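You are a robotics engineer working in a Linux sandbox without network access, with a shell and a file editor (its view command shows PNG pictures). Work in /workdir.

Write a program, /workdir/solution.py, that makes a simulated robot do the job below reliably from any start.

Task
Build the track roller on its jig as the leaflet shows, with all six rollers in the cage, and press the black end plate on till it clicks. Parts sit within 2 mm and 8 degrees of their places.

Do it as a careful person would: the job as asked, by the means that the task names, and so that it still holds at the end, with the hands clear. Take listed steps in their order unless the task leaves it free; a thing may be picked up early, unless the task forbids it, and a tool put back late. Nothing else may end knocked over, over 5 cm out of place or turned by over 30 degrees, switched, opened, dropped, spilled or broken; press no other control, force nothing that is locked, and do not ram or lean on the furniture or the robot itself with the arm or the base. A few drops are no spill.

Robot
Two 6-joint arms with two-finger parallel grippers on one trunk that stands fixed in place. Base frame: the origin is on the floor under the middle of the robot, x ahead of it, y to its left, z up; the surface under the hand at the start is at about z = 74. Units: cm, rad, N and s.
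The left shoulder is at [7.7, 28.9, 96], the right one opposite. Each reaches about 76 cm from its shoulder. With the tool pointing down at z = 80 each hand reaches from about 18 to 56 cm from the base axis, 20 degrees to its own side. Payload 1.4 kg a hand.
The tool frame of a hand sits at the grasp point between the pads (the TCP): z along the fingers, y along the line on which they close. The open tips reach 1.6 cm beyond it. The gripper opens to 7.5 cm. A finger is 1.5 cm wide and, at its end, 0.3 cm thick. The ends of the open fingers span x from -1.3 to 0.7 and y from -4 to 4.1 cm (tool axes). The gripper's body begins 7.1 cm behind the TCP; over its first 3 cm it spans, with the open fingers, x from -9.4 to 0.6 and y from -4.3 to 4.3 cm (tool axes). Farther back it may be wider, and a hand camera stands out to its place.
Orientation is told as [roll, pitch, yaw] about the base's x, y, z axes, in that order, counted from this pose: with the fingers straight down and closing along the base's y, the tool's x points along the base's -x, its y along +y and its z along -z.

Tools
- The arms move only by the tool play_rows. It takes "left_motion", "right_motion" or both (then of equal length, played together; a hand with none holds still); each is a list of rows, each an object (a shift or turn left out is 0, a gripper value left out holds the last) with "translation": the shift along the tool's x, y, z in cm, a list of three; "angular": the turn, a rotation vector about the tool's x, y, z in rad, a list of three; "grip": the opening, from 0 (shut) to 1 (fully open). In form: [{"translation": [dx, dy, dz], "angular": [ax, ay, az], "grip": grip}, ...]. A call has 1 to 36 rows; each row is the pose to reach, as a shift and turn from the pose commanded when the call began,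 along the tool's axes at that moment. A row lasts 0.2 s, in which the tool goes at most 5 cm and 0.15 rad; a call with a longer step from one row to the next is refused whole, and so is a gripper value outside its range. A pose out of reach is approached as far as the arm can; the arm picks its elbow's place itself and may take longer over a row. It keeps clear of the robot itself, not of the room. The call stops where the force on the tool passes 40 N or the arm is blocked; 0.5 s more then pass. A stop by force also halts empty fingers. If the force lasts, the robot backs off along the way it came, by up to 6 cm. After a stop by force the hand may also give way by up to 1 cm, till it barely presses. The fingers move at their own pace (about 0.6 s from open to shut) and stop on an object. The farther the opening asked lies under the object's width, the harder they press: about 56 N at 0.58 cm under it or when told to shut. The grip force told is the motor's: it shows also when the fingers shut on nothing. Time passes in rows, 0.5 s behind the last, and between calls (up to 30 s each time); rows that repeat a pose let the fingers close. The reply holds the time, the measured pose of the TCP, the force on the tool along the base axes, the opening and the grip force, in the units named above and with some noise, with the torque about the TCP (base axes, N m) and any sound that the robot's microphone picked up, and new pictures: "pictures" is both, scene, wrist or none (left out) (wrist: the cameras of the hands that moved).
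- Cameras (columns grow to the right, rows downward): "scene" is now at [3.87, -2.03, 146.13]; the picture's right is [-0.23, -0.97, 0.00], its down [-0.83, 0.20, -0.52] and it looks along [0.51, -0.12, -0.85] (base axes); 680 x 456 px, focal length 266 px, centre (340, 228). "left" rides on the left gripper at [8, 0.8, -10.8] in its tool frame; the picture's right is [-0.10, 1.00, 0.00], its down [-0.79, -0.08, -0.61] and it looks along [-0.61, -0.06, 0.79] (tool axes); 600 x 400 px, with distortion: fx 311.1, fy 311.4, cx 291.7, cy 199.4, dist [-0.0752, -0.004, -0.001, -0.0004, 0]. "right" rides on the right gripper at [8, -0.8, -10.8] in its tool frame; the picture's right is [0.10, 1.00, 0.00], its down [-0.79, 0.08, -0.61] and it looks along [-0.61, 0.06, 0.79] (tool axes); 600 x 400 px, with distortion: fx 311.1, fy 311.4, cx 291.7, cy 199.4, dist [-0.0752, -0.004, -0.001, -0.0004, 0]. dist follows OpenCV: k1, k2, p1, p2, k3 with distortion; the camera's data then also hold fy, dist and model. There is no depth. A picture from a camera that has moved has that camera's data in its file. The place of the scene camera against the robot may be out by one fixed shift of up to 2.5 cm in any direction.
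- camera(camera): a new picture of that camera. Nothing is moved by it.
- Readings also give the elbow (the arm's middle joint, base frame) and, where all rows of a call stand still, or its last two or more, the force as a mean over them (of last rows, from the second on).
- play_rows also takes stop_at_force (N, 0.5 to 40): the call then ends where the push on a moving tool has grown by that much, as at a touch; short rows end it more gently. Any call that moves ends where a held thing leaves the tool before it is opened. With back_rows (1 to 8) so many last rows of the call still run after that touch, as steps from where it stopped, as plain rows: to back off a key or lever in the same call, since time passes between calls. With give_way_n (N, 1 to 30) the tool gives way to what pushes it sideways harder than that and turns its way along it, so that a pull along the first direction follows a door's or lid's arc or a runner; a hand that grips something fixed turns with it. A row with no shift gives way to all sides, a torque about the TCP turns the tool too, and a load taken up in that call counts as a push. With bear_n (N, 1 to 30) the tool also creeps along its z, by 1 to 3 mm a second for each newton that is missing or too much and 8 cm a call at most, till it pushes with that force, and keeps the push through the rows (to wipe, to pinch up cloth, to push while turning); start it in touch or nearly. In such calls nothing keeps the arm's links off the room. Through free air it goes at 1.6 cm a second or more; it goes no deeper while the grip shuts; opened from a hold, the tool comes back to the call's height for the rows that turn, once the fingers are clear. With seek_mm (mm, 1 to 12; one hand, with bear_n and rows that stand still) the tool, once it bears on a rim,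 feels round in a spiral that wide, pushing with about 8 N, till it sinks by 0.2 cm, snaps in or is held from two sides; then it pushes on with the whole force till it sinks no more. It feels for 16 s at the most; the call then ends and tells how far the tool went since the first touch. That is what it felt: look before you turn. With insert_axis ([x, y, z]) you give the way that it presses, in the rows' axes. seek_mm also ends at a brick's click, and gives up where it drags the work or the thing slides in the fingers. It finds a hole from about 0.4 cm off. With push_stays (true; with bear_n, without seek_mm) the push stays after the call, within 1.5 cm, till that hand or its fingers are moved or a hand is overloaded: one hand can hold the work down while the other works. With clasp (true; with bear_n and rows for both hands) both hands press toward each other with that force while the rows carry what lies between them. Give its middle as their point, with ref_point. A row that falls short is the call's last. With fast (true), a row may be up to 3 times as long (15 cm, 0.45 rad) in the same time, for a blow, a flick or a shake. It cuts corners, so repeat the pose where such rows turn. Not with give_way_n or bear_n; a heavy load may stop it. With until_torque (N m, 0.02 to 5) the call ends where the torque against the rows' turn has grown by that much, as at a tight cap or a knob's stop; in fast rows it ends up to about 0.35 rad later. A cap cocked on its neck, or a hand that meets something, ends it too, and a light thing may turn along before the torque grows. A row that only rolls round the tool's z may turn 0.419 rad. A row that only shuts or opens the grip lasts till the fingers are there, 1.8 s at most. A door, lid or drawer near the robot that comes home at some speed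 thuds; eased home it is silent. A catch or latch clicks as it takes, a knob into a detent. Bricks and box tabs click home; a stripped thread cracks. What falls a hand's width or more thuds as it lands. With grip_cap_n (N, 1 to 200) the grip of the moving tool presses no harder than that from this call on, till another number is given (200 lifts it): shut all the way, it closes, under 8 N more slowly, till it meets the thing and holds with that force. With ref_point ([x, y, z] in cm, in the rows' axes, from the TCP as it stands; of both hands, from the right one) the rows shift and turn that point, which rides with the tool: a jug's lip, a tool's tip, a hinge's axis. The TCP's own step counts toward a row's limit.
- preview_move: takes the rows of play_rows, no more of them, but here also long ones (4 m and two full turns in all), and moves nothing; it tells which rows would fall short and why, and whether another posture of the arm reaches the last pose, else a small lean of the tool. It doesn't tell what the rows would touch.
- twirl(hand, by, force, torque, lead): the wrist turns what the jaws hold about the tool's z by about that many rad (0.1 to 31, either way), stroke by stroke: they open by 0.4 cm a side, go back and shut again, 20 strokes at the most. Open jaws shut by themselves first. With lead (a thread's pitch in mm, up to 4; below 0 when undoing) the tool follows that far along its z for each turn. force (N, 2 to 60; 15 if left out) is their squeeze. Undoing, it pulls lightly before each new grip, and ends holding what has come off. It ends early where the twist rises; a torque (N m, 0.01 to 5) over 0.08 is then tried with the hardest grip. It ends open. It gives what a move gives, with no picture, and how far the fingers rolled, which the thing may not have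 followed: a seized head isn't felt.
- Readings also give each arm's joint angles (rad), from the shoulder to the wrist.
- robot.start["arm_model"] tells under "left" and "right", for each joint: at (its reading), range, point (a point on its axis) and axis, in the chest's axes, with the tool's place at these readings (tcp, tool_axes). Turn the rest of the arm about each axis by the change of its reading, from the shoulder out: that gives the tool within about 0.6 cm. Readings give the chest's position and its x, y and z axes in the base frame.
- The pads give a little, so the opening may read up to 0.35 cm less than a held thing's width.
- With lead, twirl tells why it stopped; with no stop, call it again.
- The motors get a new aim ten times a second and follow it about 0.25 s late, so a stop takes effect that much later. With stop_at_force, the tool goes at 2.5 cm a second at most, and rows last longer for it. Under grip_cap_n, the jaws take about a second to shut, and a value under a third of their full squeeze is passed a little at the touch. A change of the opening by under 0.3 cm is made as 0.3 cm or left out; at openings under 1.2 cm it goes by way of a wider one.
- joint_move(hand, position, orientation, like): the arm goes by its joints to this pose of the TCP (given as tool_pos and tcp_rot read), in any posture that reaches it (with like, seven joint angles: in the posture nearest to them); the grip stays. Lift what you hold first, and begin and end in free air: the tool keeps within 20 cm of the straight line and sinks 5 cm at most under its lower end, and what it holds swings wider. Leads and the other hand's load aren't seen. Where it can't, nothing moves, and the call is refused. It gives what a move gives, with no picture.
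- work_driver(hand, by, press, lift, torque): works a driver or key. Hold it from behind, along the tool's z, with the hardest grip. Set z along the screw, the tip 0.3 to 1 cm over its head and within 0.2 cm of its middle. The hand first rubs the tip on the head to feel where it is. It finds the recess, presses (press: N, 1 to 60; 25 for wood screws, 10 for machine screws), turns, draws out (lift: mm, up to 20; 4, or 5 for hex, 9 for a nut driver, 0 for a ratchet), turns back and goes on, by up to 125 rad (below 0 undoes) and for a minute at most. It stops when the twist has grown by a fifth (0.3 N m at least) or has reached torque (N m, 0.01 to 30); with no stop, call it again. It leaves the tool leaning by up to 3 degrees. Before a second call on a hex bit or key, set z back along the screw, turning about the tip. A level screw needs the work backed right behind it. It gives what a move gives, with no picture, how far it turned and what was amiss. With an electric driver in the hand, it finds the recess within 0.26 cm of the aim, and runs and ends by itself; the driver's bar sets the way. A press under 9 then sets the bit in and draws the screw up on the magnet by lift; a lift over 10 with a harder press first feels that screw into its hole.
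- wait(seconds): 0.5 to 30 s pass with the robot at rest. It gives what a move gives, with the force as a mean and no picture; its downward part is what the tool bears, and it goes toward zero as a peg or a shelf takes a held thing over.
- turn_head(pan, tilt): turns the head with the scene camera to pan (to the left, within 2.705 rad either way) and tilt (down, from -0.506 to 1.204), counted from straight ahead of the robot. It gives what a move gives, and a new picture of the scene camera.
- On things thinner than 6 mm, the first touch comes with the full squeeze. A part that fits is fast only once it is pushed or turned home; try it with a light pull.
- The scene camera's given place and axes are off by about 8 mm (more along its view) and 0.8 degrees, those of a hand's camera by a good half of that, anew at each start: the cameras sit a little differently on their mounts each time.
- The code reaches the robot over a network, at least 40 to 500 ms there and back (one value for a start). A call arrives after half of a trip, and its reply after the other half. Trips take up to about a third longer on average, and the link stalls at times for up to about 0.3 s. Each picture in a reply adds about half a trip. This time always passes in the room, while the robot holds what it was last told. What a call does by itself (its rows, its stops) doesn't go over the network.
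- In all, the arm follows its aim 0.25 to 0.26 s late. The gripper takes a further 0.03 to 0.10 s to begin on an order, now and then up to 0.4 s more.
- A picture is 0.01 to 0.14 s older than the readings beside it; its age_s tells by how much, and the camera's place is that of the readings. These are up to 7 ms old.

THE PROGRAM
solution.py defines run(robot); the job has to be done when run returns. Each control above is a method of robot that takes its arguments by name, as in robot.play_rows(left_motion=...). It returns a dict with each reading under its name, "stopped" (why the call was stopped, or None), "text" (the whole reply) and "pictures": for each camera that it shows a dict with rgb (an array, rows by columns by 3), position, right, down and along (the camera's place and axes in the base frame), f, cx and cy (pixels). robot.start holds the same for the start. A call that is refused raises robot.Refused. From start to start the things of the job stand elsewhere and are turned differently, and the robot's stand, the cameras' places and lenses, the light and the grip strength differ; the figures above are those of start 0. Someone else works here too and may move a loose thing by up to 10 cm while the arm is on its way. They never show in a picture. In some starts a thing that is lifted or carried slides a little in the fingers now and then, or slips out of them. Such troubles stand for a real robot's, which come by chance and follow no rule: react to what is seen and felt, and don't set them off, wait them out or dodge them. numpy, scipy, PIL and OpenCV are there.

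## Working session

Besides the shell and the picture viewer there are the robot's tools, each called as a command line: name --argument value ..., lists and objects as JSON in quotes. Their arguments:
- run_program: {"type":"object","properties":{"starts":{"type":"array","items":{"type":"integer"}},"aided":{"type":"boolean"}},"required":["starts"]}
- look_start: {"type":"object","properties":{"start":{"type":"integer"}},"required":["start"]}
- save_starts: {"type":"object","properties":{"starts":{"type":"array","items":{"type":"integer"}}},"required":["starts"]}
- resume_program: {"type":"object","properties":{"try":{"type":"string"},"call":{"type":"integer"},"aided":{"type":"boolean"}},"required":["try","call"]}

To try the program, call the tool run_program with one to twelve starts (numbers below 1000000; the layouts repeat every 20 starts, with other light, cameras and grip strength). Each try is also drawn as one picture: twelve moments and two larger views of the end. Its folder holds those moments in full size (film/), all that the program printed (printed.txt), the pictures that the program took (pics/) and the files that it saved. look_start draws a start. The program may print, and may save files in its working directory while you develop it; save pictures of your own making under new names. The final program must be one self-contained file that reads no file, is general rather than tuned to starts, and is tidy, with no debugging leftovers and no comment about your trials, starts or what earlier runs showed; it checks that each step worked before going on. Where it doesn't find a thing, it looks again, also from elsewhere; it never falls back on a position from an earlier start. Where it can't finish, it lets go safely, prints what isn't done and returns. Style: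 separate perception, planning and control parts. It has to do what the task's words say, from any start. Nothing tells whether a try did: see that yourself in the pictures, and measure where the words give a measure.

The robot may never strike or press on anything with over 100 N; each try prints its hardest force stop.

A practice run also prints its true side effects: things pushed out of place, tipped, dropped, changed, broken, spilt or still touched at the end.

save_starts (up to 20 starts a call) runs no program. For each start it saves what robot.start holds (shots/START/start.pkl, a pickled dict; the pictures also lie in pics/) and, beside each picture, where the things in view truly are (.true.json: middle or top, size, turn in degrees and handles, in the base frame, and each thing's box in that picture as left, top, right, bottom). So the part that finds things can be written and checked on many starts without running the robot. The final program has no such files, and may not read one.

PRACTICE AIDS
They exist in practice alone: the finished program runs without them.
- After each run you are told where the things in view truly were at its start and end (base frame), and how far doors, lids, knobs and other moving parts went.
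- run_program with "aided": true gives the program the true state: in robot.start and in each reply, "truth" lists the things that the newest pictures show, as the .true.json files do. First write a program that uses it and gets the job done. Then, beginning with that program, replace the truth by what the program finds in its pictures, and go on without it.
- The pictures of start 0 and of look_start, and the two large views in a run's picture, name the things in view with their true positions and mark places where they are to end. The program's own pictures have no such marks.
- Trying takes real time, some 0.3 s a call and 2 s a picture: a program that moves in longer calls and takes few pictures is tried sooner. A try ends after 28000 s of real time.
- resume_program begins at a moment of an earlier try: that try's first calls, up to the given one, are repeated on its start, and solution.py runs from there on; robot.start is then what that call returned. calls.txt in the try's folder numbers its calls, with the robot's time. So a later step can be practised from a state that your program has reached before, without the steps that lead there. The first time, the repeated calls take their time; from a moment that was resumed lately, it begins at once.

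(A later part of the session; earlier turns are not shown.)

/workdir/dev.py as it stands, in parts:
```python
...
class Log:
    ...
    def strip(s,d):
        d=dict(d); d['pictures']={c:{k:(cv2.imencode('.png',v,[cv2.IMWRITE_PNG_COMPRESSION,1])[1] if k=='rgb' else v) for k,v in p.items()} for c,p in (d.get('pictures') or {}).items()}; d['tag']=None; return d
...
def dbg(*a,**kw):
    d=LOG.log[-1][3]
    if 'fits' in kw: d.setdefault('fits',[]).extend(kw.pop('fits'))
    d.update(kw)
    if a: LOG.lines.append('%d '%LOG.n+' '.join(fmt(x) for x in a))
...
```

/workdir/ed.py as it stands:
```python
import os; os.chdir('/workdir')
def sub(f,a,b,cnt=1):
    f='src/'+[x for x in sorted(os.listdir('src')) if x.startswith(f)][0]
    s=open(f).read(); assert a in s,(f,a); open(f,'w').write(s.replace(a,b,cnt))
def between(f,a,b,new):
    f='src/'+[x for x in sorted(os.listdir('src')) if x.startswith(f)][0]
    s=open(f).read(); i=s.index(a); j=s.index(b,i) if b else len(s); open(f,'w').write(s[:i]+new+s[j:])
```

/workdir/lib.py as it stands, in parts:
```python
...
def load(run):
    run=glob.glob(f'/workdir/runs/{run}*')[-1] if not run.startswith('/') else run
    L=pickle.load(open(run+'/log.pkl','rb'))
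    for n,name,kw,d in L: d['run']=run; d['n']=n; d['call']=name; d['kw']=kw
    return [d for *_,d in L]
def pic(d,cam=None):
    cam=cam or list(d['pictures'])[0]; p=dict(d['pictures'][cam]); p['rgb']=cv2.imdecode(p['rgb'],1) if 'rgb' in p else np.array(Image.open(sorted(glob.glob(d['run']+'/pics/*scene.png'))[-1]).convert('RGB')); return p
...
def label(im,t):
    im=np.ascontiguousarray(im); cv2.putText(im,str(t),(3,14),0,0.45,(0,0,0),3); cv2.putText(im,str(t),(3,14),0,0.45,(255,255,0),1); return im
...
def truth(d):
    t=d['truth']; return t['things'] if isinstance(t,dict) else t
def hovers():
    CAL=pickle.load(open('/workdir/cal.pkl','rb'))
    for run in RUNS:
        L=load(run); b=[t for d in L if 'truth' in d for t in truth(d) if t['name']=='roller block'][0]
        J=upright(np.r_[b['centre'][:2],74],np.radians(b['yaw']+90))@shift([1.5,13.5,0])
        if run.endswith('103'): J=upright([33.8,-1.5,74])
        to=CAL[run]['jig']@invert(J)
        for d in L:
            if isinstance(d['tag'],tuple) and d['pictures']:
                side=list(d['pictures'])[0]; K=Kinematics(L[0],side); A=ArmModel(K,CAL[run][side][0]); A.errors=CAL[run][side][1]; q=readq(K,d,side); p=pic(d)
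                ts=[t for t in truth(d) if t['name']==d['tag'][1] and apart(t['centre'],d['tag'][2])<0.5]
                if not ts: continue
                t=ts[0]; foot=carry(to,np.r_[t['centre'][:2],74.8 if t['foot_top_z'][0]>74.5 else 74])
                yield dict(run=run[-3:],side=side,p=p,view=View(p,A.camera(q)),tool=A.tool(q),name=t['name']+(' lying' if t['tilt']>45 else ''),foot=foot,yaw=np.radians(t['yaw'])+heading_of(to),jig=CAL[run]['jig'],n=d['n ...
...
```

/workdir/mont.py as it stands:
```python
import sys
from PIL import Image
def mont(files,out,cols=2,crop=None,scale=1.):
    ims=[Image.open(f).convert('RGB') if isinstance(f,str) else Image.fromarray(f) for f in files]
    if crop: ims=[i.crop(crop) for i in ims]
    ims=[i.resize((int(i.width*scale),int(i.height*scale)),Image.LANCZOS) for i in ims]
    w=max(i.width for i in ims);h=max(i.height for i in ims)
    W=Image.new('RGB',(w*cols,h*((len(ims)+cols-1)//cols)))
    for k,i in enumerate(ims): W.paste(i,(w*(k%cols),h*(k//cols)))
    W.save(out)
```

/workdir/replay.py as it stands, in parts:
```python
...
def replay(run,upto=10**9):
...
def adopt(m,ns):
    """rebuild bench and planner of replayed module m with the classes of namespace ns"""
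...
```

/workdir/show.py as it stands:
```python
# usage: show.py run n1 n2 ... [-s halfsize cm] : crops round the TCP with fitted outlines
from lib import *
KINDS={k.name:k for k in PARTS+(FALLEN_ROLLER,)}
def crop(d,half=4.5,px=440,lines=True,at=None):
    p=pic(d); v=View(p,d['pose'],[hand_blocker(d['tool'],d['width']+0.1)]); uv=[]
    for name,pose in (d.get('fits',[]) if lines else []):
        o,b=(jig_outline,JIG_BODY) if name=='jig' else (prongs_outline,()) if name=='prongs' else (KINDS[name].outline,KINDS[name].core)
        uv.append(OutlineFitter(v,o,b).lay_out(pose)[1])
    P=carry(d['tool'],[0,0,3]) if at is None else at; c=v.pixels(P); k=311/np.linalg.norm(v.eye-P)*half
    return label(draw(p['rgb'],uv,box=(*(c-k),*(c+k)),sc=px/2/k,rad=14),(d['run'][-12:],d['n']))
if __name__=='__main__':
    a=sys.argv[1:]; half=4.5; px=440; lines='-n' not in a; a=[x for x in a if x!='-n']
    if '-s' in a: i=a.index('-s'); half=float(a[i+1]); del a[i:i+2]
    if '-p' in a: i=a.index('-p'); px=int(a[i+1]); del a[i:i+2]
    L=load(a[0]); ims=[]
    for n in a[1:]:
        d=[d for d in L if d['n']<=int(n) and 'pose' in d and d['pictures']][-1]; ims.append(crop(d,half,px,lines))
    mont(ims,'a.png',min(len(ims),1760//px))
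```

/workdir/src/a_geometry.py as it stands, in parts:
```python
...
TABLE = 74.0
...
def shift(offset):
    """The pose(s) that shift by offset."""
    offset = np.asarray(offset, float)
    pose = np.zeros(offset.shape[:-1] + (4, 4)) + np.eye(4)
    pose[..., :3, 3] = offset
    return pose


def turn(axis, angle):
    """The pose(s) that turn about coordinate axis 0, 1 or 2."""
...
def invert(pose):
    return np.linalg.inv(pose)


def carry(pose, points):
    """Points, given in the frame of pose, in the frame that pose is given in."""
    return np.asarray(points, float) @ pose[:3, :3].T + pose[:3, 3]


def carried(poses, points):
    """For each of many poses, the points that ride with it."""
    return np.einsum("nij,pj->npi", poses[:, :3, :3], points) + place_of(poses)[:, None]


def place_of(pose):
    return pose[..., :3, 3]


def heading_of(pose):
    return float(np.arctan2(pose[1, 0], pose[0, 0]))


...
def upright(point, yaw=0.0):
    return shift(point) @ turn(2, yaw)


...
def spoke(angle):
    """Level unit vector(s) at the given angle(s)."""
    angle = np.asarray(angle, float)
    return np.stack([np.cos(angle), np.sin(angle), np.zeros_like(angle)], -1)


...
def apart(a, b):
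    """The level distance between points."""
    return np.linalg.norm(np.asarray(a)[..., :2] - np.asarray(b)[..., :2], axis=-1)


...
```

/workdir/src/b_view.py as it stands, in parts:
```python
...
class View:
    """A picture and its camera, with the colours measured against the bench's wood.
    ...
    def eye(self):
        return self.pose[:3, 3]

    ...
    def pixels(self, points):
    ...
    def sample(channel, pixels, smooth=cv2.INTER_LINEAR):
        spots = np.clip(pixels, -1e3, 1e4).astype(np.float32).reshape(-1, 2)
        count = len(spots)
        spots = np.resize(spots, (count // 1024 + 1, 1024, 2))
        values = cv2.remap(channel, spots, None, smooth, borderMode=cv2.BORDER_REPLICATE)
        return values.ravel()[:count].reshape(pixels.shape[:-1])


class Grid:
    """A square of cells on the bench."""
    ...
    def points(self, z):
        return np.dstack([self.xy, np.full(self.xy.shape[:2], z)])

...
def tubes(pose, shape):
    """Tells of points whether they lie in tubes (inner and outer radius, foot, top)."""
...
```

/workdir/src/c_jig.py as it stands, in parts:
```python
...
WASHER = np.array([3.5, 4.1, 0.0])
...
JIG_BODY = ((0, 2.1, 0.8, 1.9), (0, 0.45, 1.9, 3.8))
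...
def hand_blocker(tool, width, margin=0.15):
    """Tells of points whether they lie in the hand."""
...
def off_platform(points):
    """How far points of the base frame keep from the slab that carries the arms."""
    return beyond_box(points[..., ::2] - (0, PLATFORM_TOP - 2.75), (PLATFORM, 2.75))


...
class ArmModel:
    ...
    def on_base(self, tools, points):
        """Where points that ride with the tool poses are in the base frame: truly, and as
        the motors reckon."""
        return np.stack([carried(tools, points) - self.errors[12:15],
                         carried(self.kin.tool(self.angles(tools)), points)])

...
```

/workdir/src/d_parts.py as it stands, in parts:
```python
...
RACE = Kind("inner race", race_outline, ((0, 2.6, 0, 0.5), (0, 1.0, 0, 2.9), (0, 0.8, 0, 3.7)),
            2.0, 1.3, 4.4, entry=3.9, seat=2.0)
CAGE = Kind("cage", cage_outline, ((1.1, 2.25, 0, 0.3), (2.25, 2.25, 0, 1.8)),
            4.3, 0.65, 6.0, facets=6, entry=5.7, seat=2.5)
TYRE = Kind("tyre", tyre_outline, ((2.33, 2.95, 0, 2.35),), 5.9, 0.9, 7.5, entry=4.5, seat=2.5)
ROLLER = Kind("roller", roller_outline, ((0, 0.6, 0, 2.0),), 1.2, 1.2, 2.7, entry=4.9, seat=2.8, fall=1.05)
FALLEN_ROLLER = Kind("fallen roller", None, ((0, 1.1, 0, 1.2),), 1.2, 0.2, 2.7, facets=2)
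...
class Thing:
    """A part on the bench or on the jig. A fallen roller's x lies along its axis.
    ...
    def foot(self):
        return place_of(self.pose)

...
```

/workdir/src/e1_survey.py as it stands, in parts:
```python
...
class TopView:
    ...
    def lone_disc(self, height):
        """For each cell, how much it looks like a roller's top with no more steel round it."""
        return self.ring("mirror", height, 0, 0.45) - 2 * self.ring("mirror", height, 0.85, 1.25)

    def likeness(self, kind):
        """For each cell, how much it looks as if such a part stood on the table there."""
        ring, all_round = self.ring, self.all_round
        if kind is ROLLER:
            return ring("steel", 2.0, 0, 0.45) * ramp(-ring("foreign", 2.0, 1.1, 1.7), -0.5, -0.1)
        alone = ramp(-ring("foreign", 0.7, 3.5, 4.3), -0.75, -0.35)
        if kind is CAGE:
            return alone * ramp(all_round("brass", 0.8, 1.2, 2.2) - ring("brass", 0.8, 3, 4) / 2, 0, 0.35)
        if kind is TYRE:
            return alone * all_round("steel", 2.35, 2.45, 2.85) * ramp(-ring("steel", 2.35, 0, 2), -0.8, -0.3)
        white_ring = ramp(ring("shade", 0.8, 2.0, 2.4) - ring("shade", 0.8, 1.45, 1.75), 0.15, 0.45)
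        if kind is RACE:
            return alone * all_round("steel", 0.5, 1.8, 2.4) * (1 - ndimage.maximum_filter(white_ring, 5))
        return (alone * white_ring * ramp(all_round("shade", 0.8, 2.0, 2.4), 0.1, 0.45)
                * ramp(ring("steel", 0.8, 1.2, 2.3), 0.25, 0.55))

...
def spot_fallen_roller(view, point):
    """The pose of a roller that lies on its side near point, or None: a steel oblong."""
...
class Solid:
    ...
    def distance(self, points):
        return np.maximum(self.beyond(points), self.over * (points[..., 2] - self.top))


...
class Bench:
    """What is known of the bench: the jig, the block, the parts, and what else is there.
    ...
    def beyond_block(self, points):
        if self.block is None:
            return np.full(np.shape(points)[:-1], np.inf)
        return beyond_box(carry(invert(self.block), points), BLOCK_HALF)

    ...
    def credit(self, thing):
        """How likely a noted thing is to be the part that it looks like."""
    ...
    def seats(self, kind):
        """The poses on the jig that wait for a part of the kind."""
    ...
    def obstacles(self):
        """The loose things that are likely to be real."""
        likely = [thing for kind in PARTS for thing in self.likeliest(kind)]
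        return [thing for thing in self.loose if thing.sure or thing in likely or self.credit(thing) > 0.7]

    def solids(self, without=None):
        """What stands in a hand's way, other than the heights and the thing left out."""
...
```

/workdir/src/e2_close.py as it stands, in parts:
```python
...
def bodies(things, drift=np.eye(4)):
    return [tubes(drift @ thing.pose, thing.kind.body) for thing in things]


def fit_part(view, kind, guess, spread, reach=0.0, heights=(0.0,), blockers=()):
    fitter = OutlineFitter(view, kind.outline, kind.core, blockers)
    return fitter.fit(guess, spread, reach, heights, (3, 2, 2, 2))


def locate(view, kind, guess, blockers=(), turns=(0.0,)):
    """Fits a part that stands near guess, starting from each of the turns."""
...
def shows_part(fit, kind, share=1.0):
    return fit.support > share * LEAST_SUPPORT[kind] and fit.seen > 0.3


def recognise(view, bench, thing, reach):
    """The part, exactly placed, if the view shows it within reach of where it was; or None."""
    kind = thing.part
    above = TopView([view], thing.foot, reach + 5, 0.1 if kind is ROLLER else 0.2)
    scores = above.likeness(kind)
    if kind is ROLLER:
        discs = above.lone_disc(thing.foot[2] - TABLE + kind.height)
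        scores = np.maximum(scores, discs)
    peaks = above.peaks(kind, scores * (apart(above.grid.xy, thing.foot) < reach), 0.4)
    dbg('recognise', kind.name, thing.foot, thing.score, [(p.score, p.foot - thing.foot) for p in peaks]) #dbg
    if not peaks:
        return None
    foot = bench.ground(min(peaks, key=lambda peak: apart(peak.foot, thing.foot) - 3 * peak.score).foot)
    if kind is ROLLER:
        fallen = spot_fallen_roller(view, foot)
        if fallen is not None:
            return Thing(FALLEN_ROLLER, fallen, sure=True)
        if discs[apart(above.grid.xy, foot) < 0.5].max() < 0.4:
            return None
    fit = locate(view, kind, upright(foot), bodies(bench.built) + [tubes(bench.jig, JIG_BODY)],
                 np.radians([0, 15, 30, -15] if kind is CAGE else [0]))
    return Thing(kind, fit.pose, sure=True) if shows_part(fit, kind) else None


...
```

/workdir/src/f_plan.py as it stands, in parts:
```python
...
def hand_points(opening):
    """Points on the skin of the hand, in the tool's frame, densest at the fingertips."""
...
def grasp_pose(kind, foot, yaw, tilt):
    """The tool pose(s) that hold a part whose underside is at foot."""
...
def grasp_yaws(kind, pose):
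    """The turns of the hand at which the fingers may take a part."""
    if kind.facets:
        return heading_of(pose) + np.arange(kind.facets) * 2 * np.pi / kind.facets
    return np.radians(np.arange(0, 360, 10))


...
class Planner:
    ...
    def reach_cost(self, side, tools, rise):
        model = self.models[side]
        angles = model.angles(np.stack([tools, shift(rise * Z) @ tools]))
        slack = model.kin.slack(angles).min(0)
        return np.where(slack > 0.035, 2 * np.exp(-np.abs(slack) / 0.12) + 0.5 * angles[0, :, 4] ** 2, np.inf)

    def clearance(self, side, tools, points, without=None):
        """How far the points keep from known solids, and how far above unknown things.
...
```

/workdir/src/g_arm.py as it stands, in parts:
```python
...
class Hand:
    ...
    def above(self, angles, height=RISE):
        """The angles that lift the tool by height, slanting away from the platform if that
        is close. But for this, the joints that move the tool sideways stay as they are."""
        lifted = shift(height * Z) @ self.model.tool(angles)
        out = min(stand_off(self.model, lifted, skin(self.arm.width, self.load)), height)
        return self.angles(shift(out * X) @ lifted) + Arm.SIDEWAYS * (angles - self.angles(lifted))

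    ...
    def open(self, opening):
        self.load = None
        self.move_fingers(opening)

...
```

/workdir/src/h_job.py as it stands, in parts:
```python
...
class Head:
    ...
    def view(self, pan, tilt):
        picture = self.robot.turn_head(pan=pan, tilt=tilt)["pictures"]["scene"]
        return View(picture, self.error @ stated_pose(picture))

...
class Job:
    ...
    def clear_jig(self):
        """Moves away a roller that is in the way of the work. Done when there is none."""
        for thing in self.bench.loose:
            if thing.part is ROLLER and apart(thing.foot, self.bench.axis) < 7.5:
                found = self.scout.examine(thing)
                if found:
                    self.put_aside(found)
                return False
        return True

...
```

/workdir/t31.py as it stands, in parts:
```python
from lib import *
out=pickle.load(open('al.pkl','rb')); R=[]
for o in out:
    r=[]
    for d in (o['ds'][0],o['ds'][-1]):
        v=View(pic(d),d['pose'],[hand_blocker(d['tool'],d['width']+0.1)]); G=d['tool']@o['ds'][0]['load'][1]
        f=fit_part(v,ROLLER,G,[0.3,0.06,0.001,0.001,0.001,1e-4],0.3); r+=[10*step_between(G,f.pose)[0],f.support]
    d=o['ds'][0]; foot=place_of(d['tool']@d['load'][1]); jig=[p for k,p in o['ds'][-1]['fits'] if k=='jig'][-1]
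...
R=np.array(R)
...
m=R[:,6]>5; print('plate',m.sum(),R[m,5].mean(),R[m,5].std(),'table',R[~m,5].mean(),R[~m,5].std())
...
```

```bash
cd /workdir && cat >> t31.py <<'E'
for o,r in zip(out,R):
    if abs(r[2]-r[0])>0.5 or abs(r[5])>2.2: print(o['run'],o['n'],np.round(r,1),np.round(10*o['e'],1))
E
python t31.py 2>/dev/null | tail -n +4; python - <<'E'
import glob,re,numpy as np
for r in sorted(glob.glob('/workdir/runs/02[123]_*')+glob.glob('/workdir/runs/01[89]_*')):
    k=None
    for l in open(r+'/dbg.txt'):
        m=re.match(r'\d+ TAKE (\D*) \[',l)
        if m: k=m[1]; c=0
        m=re.match(r'\d+ load ([\d.]+) [\d.]+ \[(.*)\]',l)
        if m:
            c+=1; s=np.array(m[2].split(),float)
            if k!='roller' and c==2 and (np.abs(s[:3]).max()>0.9 or abs(s[4])>1.2): print(r[-12:],k,l.strip())
E
```

```text
019100 451 [ 1.9  0.3  0.4  0.4 29.   0.4 -1.2 17.4  0.4] [-1.1 -0.3  0.4]
019107 262 [ 0.   0.7 -0.3  0.7  0.  -2.4 -0.4 15.8 -0.4] [ 1.9 -0.3 -2.4]
019107 466 [-0.3  0.6 -0.3  0.7  0.  -3.4  1.4 18.1 -0.1] [ 2.4  0.3 -3.4]
021117 293 [ 0.7  0.7  2.7  0.7 15.  -1.8 -1.1 21.5  0.5] [ 1.4 -0.1 -1.8]
021117 309 [ 0.7  0.7  2.3  0.7 15.  -0.  -1.1 21.5  2.9] [-0.4 -0.5 -0. ]
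022113 317 [ 0.4  0.9  0.4  0.9  0.  -3.6 -0.3 13.7 -0.8] [ 3.  -0.5 -3.6]
022113 401 [ 0.4  0.6  0.4  0.7  8.  -2.4 -1.2 26.3 -0.2] [ 3.7 -0.1 -2.4]
022114 395 [  0.2   0.5  -0.4   0.8 -12.   -2.2  -0.3  22.9  -0.4] [-0.1 -0.8 -2.2]
023108 276 [  0.8   0.6   0.8   0.9 -12.    3.2   0.1  17.6  -0. ] [-1.3  0.2  3.2]
023108 286 [  0.8   0.6   0.7   1.  -12.    2.8   0.1  17.6  -0. ] [-1.5 -0.1  2.8]
023115 301 [ 0.8  1.   0.8  0.9  0.   2.3  0.8 23.  -0.1] [-2.5  0.9  2.3]
023115 331 [-1.5  0.2  1.8  0.5 29.   1.6 -1.4 13.   1.5] [-4.7 -0.2  1.6]
023116 354 [ 0.7  0.6  0.7  0.4  8.  -3.1 -0.6 29.8 -0.7] [ 0.7  0.8 -3.1]
018_start102 inner race 84 load 0.76 0.84 [-0.7 0.2 1.2 0.0 0.2 0.0]
018_start102 cage 117 load 0.58 0.94 [0.7 0.0 -1.0 -0.0 -0.2 0.1]
018_start105 cage 125 load 0.61 0.91 [0.8 0.0 -1.1 -0.0 -0.5 0.2]
019_start100 cage 116 load 0.42 0.94 [1.0 -0.0 -0.7 0.0 -0.8 -0.5]
019_start103 inner race 84 load 0.73 0.77 [0.2 -0.1 0.4 -0.0 -1.6 -0.0]
019_start107 tyre 215 load 0.49 0.96 [1.7 0.2 -0.9 -0.2 -1.3 0.0]
021_start103 inner race 86 load 0.73 0.77 [0.6 -0.1 -0.3 0.1 -1.6 0.0]
021_start106 inner race 83 load 0.81 0.77 [0.7 0.1 -0.4 -0.2 -2.3 0.0]
021_start106 cage 137 load 0.63 0.90 [-1.2 -0.4 3.7 0.1 0.4 0.5]
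021_start106 tyre 170 load 0.57 0.94 [-0.6 0.4 1.4 0.2 1.9 -0.0]
021_start106 end plate 444 load 0.91 0.94 [0.6 0.1 -1.0 0.1 0.5 -0.0]
021_start112 tyre 172 load 0.59 0.95 [-0.3 0.4 0.6 -0.3 2.0 -0.0]
022_start103 inner race 86 load 0.76 0.77 [0.8 -0.1 -0.5 0.0 -1.8 0.0]
022_start103 cage 132 load 0.69 0.91 [-0.4 -0.3 1.6 -0.1 -0.5 -1.1]
022_start112 tyre 189 load 0.64 0.94 [0.7 -0.0 -1.1 0.1 0.1 0.0]
022_start112 end plate 444 load 0.99 0.94 [-0.3 0.1 1.1 0.0 0.4 -0.0]
022_start113 cage 135 load 0.61 0.92 [0.8 -0.0 -1.0 0.1 -0.2 0.3]
022_start114 tyre 164 load 0.69 0.93 [1.4 0.1 -0.5 0.1 -0.2 0.0]
022_start119 tyre 174 load 0.56 0.94 [1.5 -0.1 -0.5 -0.0 0.9 -0.0]
022_start119 end plate 500 load 0.83 0.94 [0.8 0.1 -1.6 0.1 0.6 -0.0]
023_start101 tyre 178 load 0.54 0.94 [-1.5 0.8 0.7 0.1 1.1 0.0]
023_start101 end plate 466 load 0.87 0.94 [0.6 0.0 -1.1 -0.0 0.4 -0.0]
023_start103 inner race 83 load 0.71 0.77 [0.6 -0.1 -0.3 -0.0 -1.8 0.0]
023_start103 cage 135 load 0.56 0.91 [-0.8 -0.3 1.0 0.1 -1.8 1.7]
023_start115 tyre 160 load 0.53 0.96 [0.2 -0.8 0.9 -0.1 1.3 0.0]
023_start115 end plate 1222 load 0.97 0.95 [1.4 -0.1 -1.0 -0.1 -0.1 0.0]
023_start116 inner race 87 load 0.81 0.76 [0.9 0.0 -1.0 0.1 0.7 -0.0]
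023_start116 cage 118 load 0.48 0.94 [-1.4 0.1 1.5 0.0 -1.2 0.2]
023_start116 end plate 388 load 0.96 0.94 [0.3 -0.0 -1.0 0.0 0.5 0.0]
023_start118 inner race 83 load 0.82 0.77 [0.3 0.0 -1.2 -0.1 0.3 0.0]
```

```bash
cd /workdir && cat > t32.py <<'E'
# recognise on labelled looks
from lib import *
from show import crop
import collections
D=pickle.load(open('rl.pkl','rb'))
def bench(o):
    B=Bench.__new__(Bench); B.jig=o['jig']; B.block=o['jig']@shift([-1.5,-13.5,0])@turn(2,0); B.built=[]; return B
C=collections.Counter(); bad=[]; S=[]
last={}
def dbg(*a,**k):
    if a and a[0]=='locate': last['s']=a[2]
for o in D:
    d=o['d']; v=View(pic(d),d['pose'],[hand_blocker(d['tool'],d['width']+0.1)]); last.clear()
    t=recognise(v,bench(o),Thing(ROLLER,upright(o['foot'])),2.0); got='none' if t is None else 'up' if t.kind is ROLLER else 'lying'
    C[o['lab'],got]+=1
    if 's' in last: S.append((o['lab'],last['s']))
    if got!=o['lab']:
        im=crop(d,3.0,220,at=(t.foot if t else o['foot'])+2*Z); im[:20]=0; bad.append(label(im,'%s %d %s>%s %.2f'%(o['run'],o['n'],o['lab'],got,last.get('s',0))))
print(C); print(np.sort([s for l,s in S if l=='up'])[:12],np.sort([s for l,s in S if l!='up'])[::-1][:12])
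if bad: mont(bad[:32],'a.png',8)
E
python t32.py
```

```text
Counter({('up', 'up'): 124, ('none', 'none'): 32, ('none', 'up'): 21, ('lying', 'lying'): 17, ('lying', 'up'): 3, ('none', 'lying'): 1})
[] []
```

View /workdir/a.png

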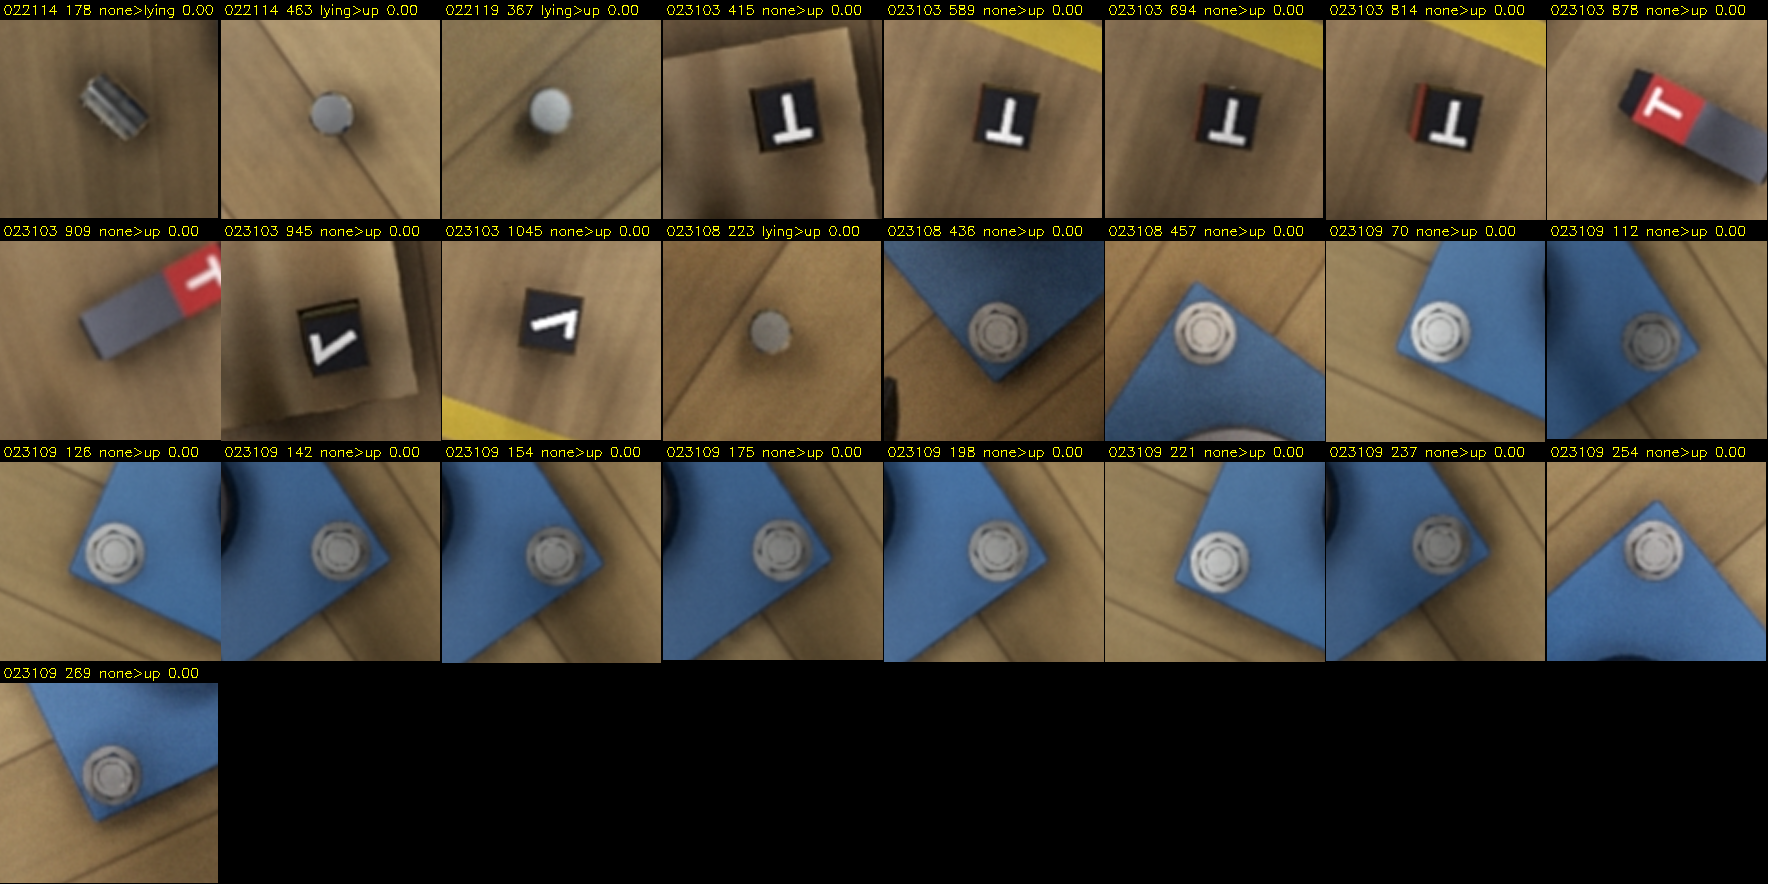

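```bash
cd /workdir && cat > t33.py <<'E'
from lib import *
import lib
D=pickle.load(open('rl.pkl','rb'))
def bench(o):
    B=Bench.__new__(Bench); B.jig=o['jig']; B.block=o['jig']@shift([-1.5,-13.5,0])@turn(2,0); B.built=[]; return B
last={}
def dbg(*a,**k):
    if a and a[0]=='locate': last['s']=a[2]
lib.dbg=dbg; R=[]
for o in D:
    d=o['d']; v=View(pic(d),d['pose'],[hand_blocker(d['tool'],d['width']+0.1)]); last.clear()
    t=recognise(v,bench(o),Thing(ROLLER,upright(o['foot'])),2.0)
    if t is None or t.kind is not ROLLER: continue
    g=Grid((0,0),1.2,0.05).points(1.95); r=apart(g,0*Z); px=v.pixels(carry(t.pose,g)); sh=v.sample(v.light,px); mi=v.sample(v.mirror,px); hu=v.sample(v.hue,px)
    R.append((o['lab']!='none',last['s'],sh[r<0.38].std(),sh[r<0.38].std()/(sh[r<0.38].mean()+0.2),mi[r<0.45].mean(),mi[(r>0.72)&(r<0.9)].mean(),hu[r<0.38].mean(),sh[r<0.38].mean()))
R=np.array(R); m=R[:,0]>0
for k,n in enumerate('sup std relstd mirror_in mirror_out hue light'.split()): print(n,np.percentile(R[m,k+1],[0,2,10,50,90,98,100]))
print(R[~m,1:])
E
python t33.py
```

```text
sup [0.417 0.459 0.51  0.667 0.787 0.88  0.896]
std [0.009 0.01  0.015 0.027 0.061 0.091 0.113]
relstd [0.009 0.014 0.019 0.031 0.05  0.06  0.066]
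mirror_in [0.771 0.962 0.985 0.998 1.    1.    1.   ]
mirror_out [0.    0.    0.    0.    0.004 0.208 0.287]
hue [0.304 0.386 0.416 0.463 0.504 0.537 0.557]
light [0.26  0.432 0.509 0.775 1.132 1.483 1.76 ]
[[ 0.646  0.421  0.643  0.93   0.46   0.483  0.454]
 [ 0.5    0.389  0.589  0.906  0.403  0.482  0.46 ]
 [ 0.546  0.276  0.48   0.887  0.404  0.443  0.374]
 [ 0.547  0.231  0.44   0.934  0.405  0.428  0.325]
 [ 0.509  0.465  0.298  0.301  0.174 -0.049  1.361]
 [ 0.323  0.023  0.02   1.     0.518  0.579  0.917]
 [ 0.347  0.518  0.697  0.995  0.598  0.488  0.543]
 [ 0.415  0.708  0.657  0.993  0.392  0.535  0.877]
 [ 0.75   0.074  0.051  1.     0.653  0.55   1.258]
 [ 0.496  0.135  0.08   1.     0.605  0.538  1.492]
 [ 0.771  0.068  0.038  1.     0.788  0.484  1.601]
 [ 0.485  0.098  0.097  1.     0.544  0.452  0.817]
 [ 0.792  0.064  0.041  1.     0.739  0.477  1.349]
 [ 0.458  0.05   0.04   1.     0.488  0.48   1.075]
 [ 0.458  0.049  0.042  1.     0.6    0.47   0.976]
 [ 0.449  0.049  0.038  1.     0.515  0.479  1.093]
 [ 0.708  0.045  0.034  1.     0.595  0.476  1.109]
 [ 0.353  0.122  0.072  1.     0.643  0.488  1.496]
 [ 0.466  0.09   0.079  1.     0.525  0.473  0.933]
 [ 0.583  0.046  0.031  1.     0.58   0.481  1.261]
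 [ 0.854  0.065  0.048  1.     0.62   0.507  1.141]]
```

```bash
cd /workdir && python - <<'E'
from ed import *
sub('e2','''    if kind is ROLLER:
        fallen = spot_fallen_roller(view, foot)
        if fallen is not None:
            return Thing(FALLEN_ROLLER, fallen, sure=True)
        if discs[apart(above.grid.xy, foot) < 0.5].max() < 0.4:
            return None
    fit = locate(view, kind, upright(foot), bodies(bench.built) + [tubes(bench.jig, JIG_BODY)],
                 np.radians([0, 15, 30, -15] if kind is CAGE else [0]))
    return Thing(kind, fit.pose, sure=True) if shows_part(fit, kind) else None
''','''    if kind is ROLLER:
        if apart(np.abs(carry(invert(bench.jig), foot)), WASHER) < 0.9:
            return None
        fallen = spot_fallen_roller(view, foot)
        if fallen is not None:
            return Thing(FALLEN_ROLLER, fallen, sure=True)
    fit = locate(view, kind, upright(foot), bodies(bench.built) + [tubes(bench.jig, JIG_BODY)],
                 np.radians([0, 15, 30, -15] if kind is CAGE else [0]))
    if kind is ROLLER and not (has_plain_top(view, fit.pose) and stands_alone(view, fit.pose)):
        return None
    return Thing(kind, fit.pose, sure=True) if shows_part(fit, kind) else None
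''')
sub('e2','''def recognise(''','''def round_top(view, channel, roller, radii):
    """A channel's values on circles at the height of a roller's top."""
    points = np.multiply.outer(radii, spoke(np.arange(24) * np.pi / 12)) + ROLLER.height * Z
    return view.sample(channel, view.pixels(carry(roller, points)))


def has_plain_top(view, roller):
    """Whether there is an even face of steel where the roller's top would be."""
    light, steel = (round_top(view, channel, roller, (0.1, 0.25, 0.36)) for channel in (view.light, view.mirror))
    return light.std() < 0.15 * (light.mean() + 0.2) and steel.mean() > 0.6


def stands_alone(view, roller):
    return round_top(view, view.mirror, roller, (0.75, 0.88)).mean() < 0.42


def recognise(''')
sub('e2','''        discs = above.lone_disc(thing.foot[2] - TABLE + kind.height)
        scores = np.maximum(scores, discs)
''','''        scores = np.maximum(scores, above.lone_disc(thing.foot[2] - TABLE + kind.height))
''')
sub('h_','''            if thing.part is ROLLER and apart(thing.foot, self.bench.axis) < 7.5:''','''            near = apart(thing.foot, self.bench.axis) < 7.5
            if near and thing.part is ROLLER and self.bench.credit(thing) > 0.45:''')
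E
python t32.py; grep -n "TAKE\|MISHAP\|recognise" runs/023_start103/dbg.txt | sed -n 8,30p | cut -c1-140
```

```text
Counter({('up', 'up'): 124, ('none', 'none'): 53, ('lying', 'lying'): 17, ('lying', 'up'): 3, ('none', 'lying'): 1})
[] []
57:154 TAKE tyre [40.9 18.3 74.0] left 0.90 [300.0 8.0] [300.0 8.0]
82:185 recognise roller [29.1 0.8 74.0] 1.00 [[1.00 [0.1 0.0 0.0]]]
84:185 TAKE roller [29.2 0.7 74.0] left 2.40 [270.0 0.0] [210.0 0.0]
112:218 recognise roller [28.0 -17.8 74.0] 0.99 [[1.00 [0.1 -0.1 0.0]]]
114:220 TAKE roller [28.1 -17.9 74.0] right 2.20 [300.0 0.0] [330.0 0.0]
139:251 recognise roller [30.8 -14.0 74.0] 0.96 [[0.94 [-0.6 0.5 0.0]]]
140:251 MISHAP the fallen roller is out of reach
142:257 recognise roller [40.0 11.6 74.0] 0.96 [[1.00 [-0.1 -0.1 0.0]]]
144:259 TAKE roller [40.0 11.5 74.0] left 2.20 [60.0 0.0] [30.0 0.0]
167:288 recognise roller [46.6 10.6 74.0] 1.00 [[1.00 [-0.2 0.1 0.0]]]
169:288 TAKE roller [46.5 10.7 74.0] left 2.00 [70.0 0.0] [270.0 0.0]
190:315 recognise roller [31.8 17.8 74.0] 1.00 [[0.99 [-0.2 0.2 0.0]]]
192:315 TAKE roller [31.7 17.9 74.0] left 2.80 [300.0 8.0] [330.0 8.0]
235:364 recognise roller [16.2 -22.4 74.0] 0.83 []
236:369 recognise roller [30.6 -13.6 74.0] 1.00 [[0.96 [0.1 0.0 0.0]]]
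237:369 MISHAP the fallen roller is out of reach
238:375 recognise roller [16.4 -19.8 74.0] 0.77 []
239:379 recognise roller [16.5 14.6 74.0] 0.74 []
241:384 recognise roller [30.7 -13.6 74.0] 1.00 [[0.96 [0.0 -0.3 0.0]]]
242:384 MISHAP the fallen roller is out of reach
243:390 recognise roller [57.0 9.0 74.0] 0.57 []
244:394 recognise roller [16.5 9.6 74.0] 0.54 []
246:399 recognise roller [26.6 12.8 74.0] 0.53 []
```

```bash
cd /workdir && cat > t34.py <<'E'
from lib import *
from replay import *
from show import crop
m=replay('023_start103',251); B,P=adopt(m,globals())
t=[t for t in B.loose if t.kind is FALLEN_ROLLER][0]; print(t.foot,np.degrees(heading_of(t.pose)),'block',place_of(B.block),np.degrees(heading_of(B.block)),B.beyond_block(t.foot))
for side in P.models:
    for tilt in (-25,-17,0,20,40):
        for yaw in grasp_yaws(FALLEN_ROLLER,t.pose):
            T=grasp_pose(FALLEN_ROLLER,t.foot,yaw,np.radians(tilt))[None]
            print(side,tilt,round(np.degrees(yaw)),P.reach_cost(side,T,6),[np.round(P.clearance(side,T,hand_points(o),t),2).ravel() for o in (2.7,2.0)])
L=load('023_start103'); print([ (x['centre'],x['yaw']) for x in truth(L[251]) if x['name']=='roller block'])
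mont([crop(L[251],7,600,at=t.foot)],'a.png',1)
E
python t34.py
```

```text
[ 30.65 -13.56  74.  ] 169.53947673284856 block [ 39.38 -14.02  74.  ] -81.0 2.754662863200573
right -25 170 [0.47] [array([-2.67,  9.  ]), array([-2.67,  9.  ])]
right -25 350 [0.09] [array([-0.3,  9. ]), array([-0.3,  9. ])]
right -17 170 [0.76] [array([-1.9,  9. ]), array([-1.9,  9. ])]
right -17 350 [0.04] [array([-0.14,  9.  ]), array([-0.02,  9.  ])]
right 0 170 [inf] [array([0.17, 9.  ]), array([0.17, 9.  ])]
right 0 350 [0.] [array([0.06, 9.  ]), array([0.18, 9.  ])]
right 20 170 [inf] [array([0.97, 9.  ]), array([0.99, 9.  ])]
right 20 350 [0.05] [array([-3.15,  9.  ]), array([-3.15,  9.  ])]
right 40 170 [inf] [array([0.61, 9.  ]), array([0.61, 9.  ])]
right 40 350 [0.24] [array([-3.44,  9.  ]), array([-3.44,  9.  ])]
left -25 170 [inf] [array([-2.1,  9. ]), array([-2.1,  9. ])]
left -25 350 [inf] [array([-0.3,  9. ]), array([-0.3,  9. ])]
left -17 170 [inf] [array([-1.02,  9.  ]), array([-1.02,  9.  ])]
left -17 350 [inf] [array([-0.14,  9.  ]), array([-0.02,  9.  ])]
left 0 170 [inf] [array([0.86, 9.  ]), array([0.86, 9.  ])]
left 0 350 [inf] [array([0.06, 9.  ]), array([0.18, 9.  ])]
left 20 170 [inf] [array([0.97, 9.  ]), array([0.99, 9.  ])]
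left 20 350 [0.1] [array([-2.79,  9.  ]), array([-2.79,  9.  ])]
left 40 170 [inf] [array([0.61, 9.  ]), array([0.61, 9.  ])]
left 40 350 [0.22] [array([-3.78,  9.  ]), array([-3.78,  9.  ])]
[([36.7, -12.9, 74.6], -79.0)]
```

View /workdir/a.png

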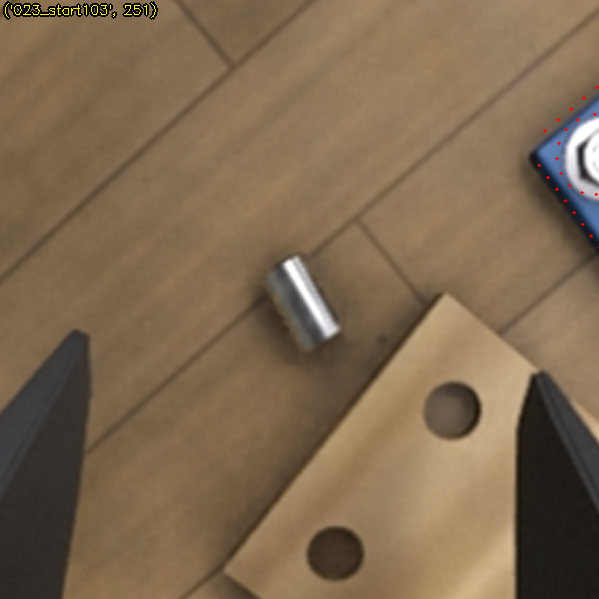

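```bash
cd /workdir && cat >> t34.py <<'E'
for o in B.obstacles(): print(o.kind.name,o.foot,o.score,o.sure,B.credit(o))
T=grasp_pose(FALLEN_ROLLER,t.foot,np.radians(350),np.radians(-17))[None]; s=carried(T,hand_points(2.7))
print([(np.round(place_of(x.pose),1),round(x.distance(s).min(),2)) for x in B.solids(t) if x.distance(s).min()<1.5])
print([(x['name'],x['centre']) for x in truth(L[3]) if apart(x['centre'],t.foot)<12])
E
python t34.py | tail -n +23
```

```text
roller [31.6 18.  74. ] 0.9397515058517456 False 0.9397515058517456
roller [46.6 10.8 74. ] 0.8824713230133057 False 0.8824713230133057
end plate [25.2  9.8 74. ] 1.0 False 1.0
roller [40.  11.6 74. ] 0.9583949446678162 False 0.9583949446678162
roller [16.48 14.58 74.  ] 0.7376264333724976 False 0.7376264333724976
fallen roller [ 30.65 -13.56  74.  ] 1.0 True 0.8
roller [ 16.2 -22.4  74. ] 0.8275863528251648 False 0.8275863528251648
roller [ 16.4 -19.8  74. ] 0.7665472030639648 False 0.7665472030639648
[(array([ 39.4, -14. ,  74. ]), np.float64(-0.13))]
[('bearing roller', [28.4, -12.7, 74.6]), ('bearing roller', [25.8, -16.9, 75.0])]
```

```bash
cd /workdir && cat >> t34.py <<'E'
print('---')
for tl in (-12,-6,0,4):
    T=grasp_pose(FALLEN_ROLLER,t.foot,np.radians(350),np.radians(tl))[None]; p=hand_points(2.7); s=carried(T,p)
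    print(tl,[(np.round(place_of(x.pose),1),round(x.distance(s).min(),2),p[x.distance(s).argmin()]) for x in B.solids(t) if x.distance(s).min()<1.5])
    a,b=off_platform(P.models['right'].on_base(T,p)); print('   ',a.min(),b.min(),p[b.argmin()],P.models['right'].errors[12:15])
E
python t34.py | sed -n '/---/,$p'; grep -h "TAKE fallen\|  down\|MISHAP" runs/022_start114/dbg.txt runs/023_start108/dbg.txt | cut -c1-140
```

```text
---
-12 [(array([ 39.4, -14. ,  74. ]), np.float64(-0.09), array([-1.53,  1.84,  0.6 ]))]
    6.762946119279848 6.936733651137569 [ 10.1  -2.9 -12.2] [ 2.3  -0.79  0.18]
-6 [(array([ 39.4, -14. ,  74. ]), np.float64(-0.02), array([-1.53,  1.84,  0.6 ]))]
    5.008298973024968 5.1635819560635285 [ 10.1  -2.9 -12.2] [ 2.3  -0.79  0.18]
0 [(array([ 39.4, -14. ,  74. ]), np.float64(0.07), array([-1.53,  1.84,  0.6 ]))]
    3.2302961892908724 3.3687324383634873 [ 10.1  -2.9 -12.2] [ 2.3  -0.79  0.18]
4 [(array([ 39.4, -14. ,  74. ]), np.float64(0.15), array([-1.53,  1.84,  0.6 ]))]
    2.0946494642859412 2.2300700589292983 [ 10.1  -2.9 -12.2] [ 2.3  -0.79  0.18]
71 TAKE fallen roller [48.5 -4.1 74.0] left 2.20 [268.1 29.0] [-22.3 29.0]
87   down [44.0 14.4 74.0] [0.4 -0.4 -0.7]
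182 TAKE fallen roller [44.0 14.4 74.0] left 0.80 [339.8 8.0] [-26.3 8.0]
192   down [37.6 14.4 74.0] [-1.1 0.6 -0.3]
199 TAKE fallen roller [37.5 14.5 74.0] left 2.60 [335.9 -21.0] [315.0 53.0]
212   down [42.4 12.8 74.0] [0.6 -0.4 -0.0]
409 TAKE fallen roller [56.2 8.9 74.0] left 1.60 [312.1 22.0] [-10.4 22.0]
422   down [47.2 22.4 74.0] [0.2 0.2 -0.3]
429 TAKE fallen roller [47.3 22.6 74.0] left 0.80 [348.4 8.0] [-18.9 8.0]
439   down [37.6 19.2 74.0] [0.4 0.4 -0.2]
446 TAKE fallen roller [37.5 19.3 74.0] left 1.60 [338.9 -21.0] [345.0 53.0]
456   down [47.2 16.0 74.0] [0.8 0.6 -0.7]
70 TAKE fallen roller [35.3 -13.8 74.0] left 1.60 [271.6 22.0] [-39.7 22.0]
83   down [34.4 6.4 74.0] [0.1 0.9 -0.6]
131 MISHAP the cage left the fingers
203 TAKE fallen roller [34.6 6.4 74.0] right 1.50 [138.8 -25.0] [30.0 50.0]
216   down [37.6 9.6 74.0] [2.2 3.9 3.6]
418 MISHAP the roller left the fingers
447 MISHAP the fingers missed the roller
472 MISHAP the fingers missed the roller
477 TAKE fallen roller [29.1 -3.5 74.0] right 1.20 [21.0 0.0] [-43.1 0.0]
487   down [31.2 6.4 74.0] [-0.4 0.2 1.7]
494 TAKE fallen roller [31.1 6.5 74.0] right 1.40 [135.1 -25.0] [60.0 50.0]
508   down [34.4 9.6 74.0] [0.9 2.8 1.8]
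```

```bash
cd /workdir && cat > t35.py <<'E'
# inspection views -> iv.pkl
from lib import *
import re
out=[]
for r in sorted(glob.glob('runs/02[1-9]_*')+glob.glob('runs/019_*')):
    L=load('/workdir/'+r); ns=sorted({int(l.split()[0]) for l in open(r+'/dbg.txt') if ' work roller' in l})
    if not ns or 'truth' not in L[0]: continue
    blk=[t for dd in L[:80] if 'truth' in dd for t in truth(dd) if t['name']=='roller block'][0]; yaw=np.radians(blk['yaw']+90) if not r.endswith('103') else 0
    for n in ns:
        d=L[n]; T=truth(d); race=[t for t in T if 'race' in t['name']][0]['centre']; J=upright([race[0],race[1],74],yaw)
        jf=[p for k,p in d['fits'] if k=='jig'][-1]; ro=[t for t in T if t['name']=='bearing roller' and apart(t['centre'],race)<2.5]
        st=[t for t in ro if t['centre'][2]<78 ]
        if not st: continue
        a=np.angle(np.mean([np.exp(6j*np.arctan2(t['centre'][1]-race[1],t['centre'][0]-race[0])) for t in st]))/6; seats=[]
        for k in range(6):
            s=upright([race[0],race[1],76.8],a+k*np.pi/3)@shift(1.66*X); q=[t for t in ro if apart(t['centre'],place_of(s))<0.8]
            seats.append((s,'empty' if not q else 'seated' if q[0]['centre'][2]<78 else 'odd'))
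        out.append(dict(run=r[5:8]+r[-3:],n=n,J=J,seats=seats,d=dict(pictures=d['pictures'],run=d['run'],n=n,width=d['width'],pose=J@invert(jf)@d['pose'],tool=J@invert(jf)@d['tool'])))
pickle.dump(out,open('iv.pkl','wb')); print(len(out))
E
python t35.py; cat > t36.py <<'E'
from lib import *
from show import crop
D=pickle.load(open('iv.pkl','rb')); R=[]; I=[]
for o in D:
    d=o['d']; v=View(pic(d),d['pose'],[hand_blocker(d['tool'],d['width']+0.1)]); built=[Thing(k,o['J']@shift(k.seat*Z)) for k in (RACE,CAGE,TYRE)]
    for s,lab in o['seats']:
        f=fit_part(v,ROLLER,s,[0.1,0.1,0.2,0.03,0.03,1e-4],0.2,blockers=bodies(built)); li,mi,st=(round_top(v,c,f.pose,(0.1,0.25,0.36)) for c in (v.light,v.mirror,v.steel))
        R.append((['empty','seated','odd'].index(lab),f.support,li.std()/(li.mean()+0.2),mi.mean(),st.mean(),li.mean(),apart(v.eye,place_of(s))/(v.eye[2]-78.8))); I.append((o,f.pose))
R=np.array(R)
for c,nm in enumerate(('empty','seated','odd')):
    m=R[:,0]==c; print(nm,m.sum())
    for k,n in enumerate('sup relstd mirror steel light slope'.split()): print('  ',n,np.percentile(R[m,k+1],[0,1,5,50,95,99,100]))
ims=[]
for i in np.flatnonzero(((R[:,0]==1)&((R[:,1]<0.5)|(R[:,2]>0.15)|(R[:,4]<0.5)))|((R[:,0]!=1)&(R[:,2]<0.15)&(R[:,4]>0.3)))[:32]:
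    o,p=I[i]; im=crop(dict(o['d'],fits=[('roller',p)]),2,200,at=carry(p,2*Z)); im[:20]=0; ims.append(label(im,'%s %d %.2f %.2f %.2f'%(o['run'][3:],R[i,0],*R[i,[1,2,4]])))
if ims: mont(ims,'a.png',8)
E
python t36.py
```

```text
127
empty 272
   sup [0.21  0.247 0.29  0.457 0.593 0.629 0.682]
   relstd [0.041 0.043 0.058 0.137 0.289 0.35  0.731]
   mirror [0.    0.    0.    0.042 0.644 0.974 0.998]
   steel [0.    0.    0.    0.    0.    0.018 0.49 ]
   light [0.102 0.154 0.242 0.485 0.754 0.803 0.89 ]
   slope [0.013 0.02  0.033 0.122 0.536 0.826 0.951]
seated 486
   sup [0.333 0.406 0.5   0.708 0.872 0.934 0.979]
   relstd [0.001 0.002 0.011 0.029 0.067 0.129 0.218]
   mirror [0.933 0.99  1.    1.    1.    1.    1.   ]
   steel [0.814 0.983 0.999 1.    1.    1.    1.   ]
   light [0.18  0.275 0.389 0.735 1.652 2.151 2.168]
   slope [0.016 0.021 0.033 0.121 0.729 0.905 0.935]
odd 4
   sup [0.362 0.363 0.366 0.413 0.469 0.473 0.474]
   relstd [0.182 0.182 0.182 0.188 0.198 0.199 0.2  ]
   mirror [0.713 0.717 0.733 0.851 0.91  0.918 0.92 ]
   steel [0.644 0.647 0.66  0.754 0.811 0.819 0.822]
   light [0.281 0.282 0.283 0.298 0.357 0.365 0.367]
   slope [0.14  0.14  0.141 0.144 0.147 0.147 0.147]
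```

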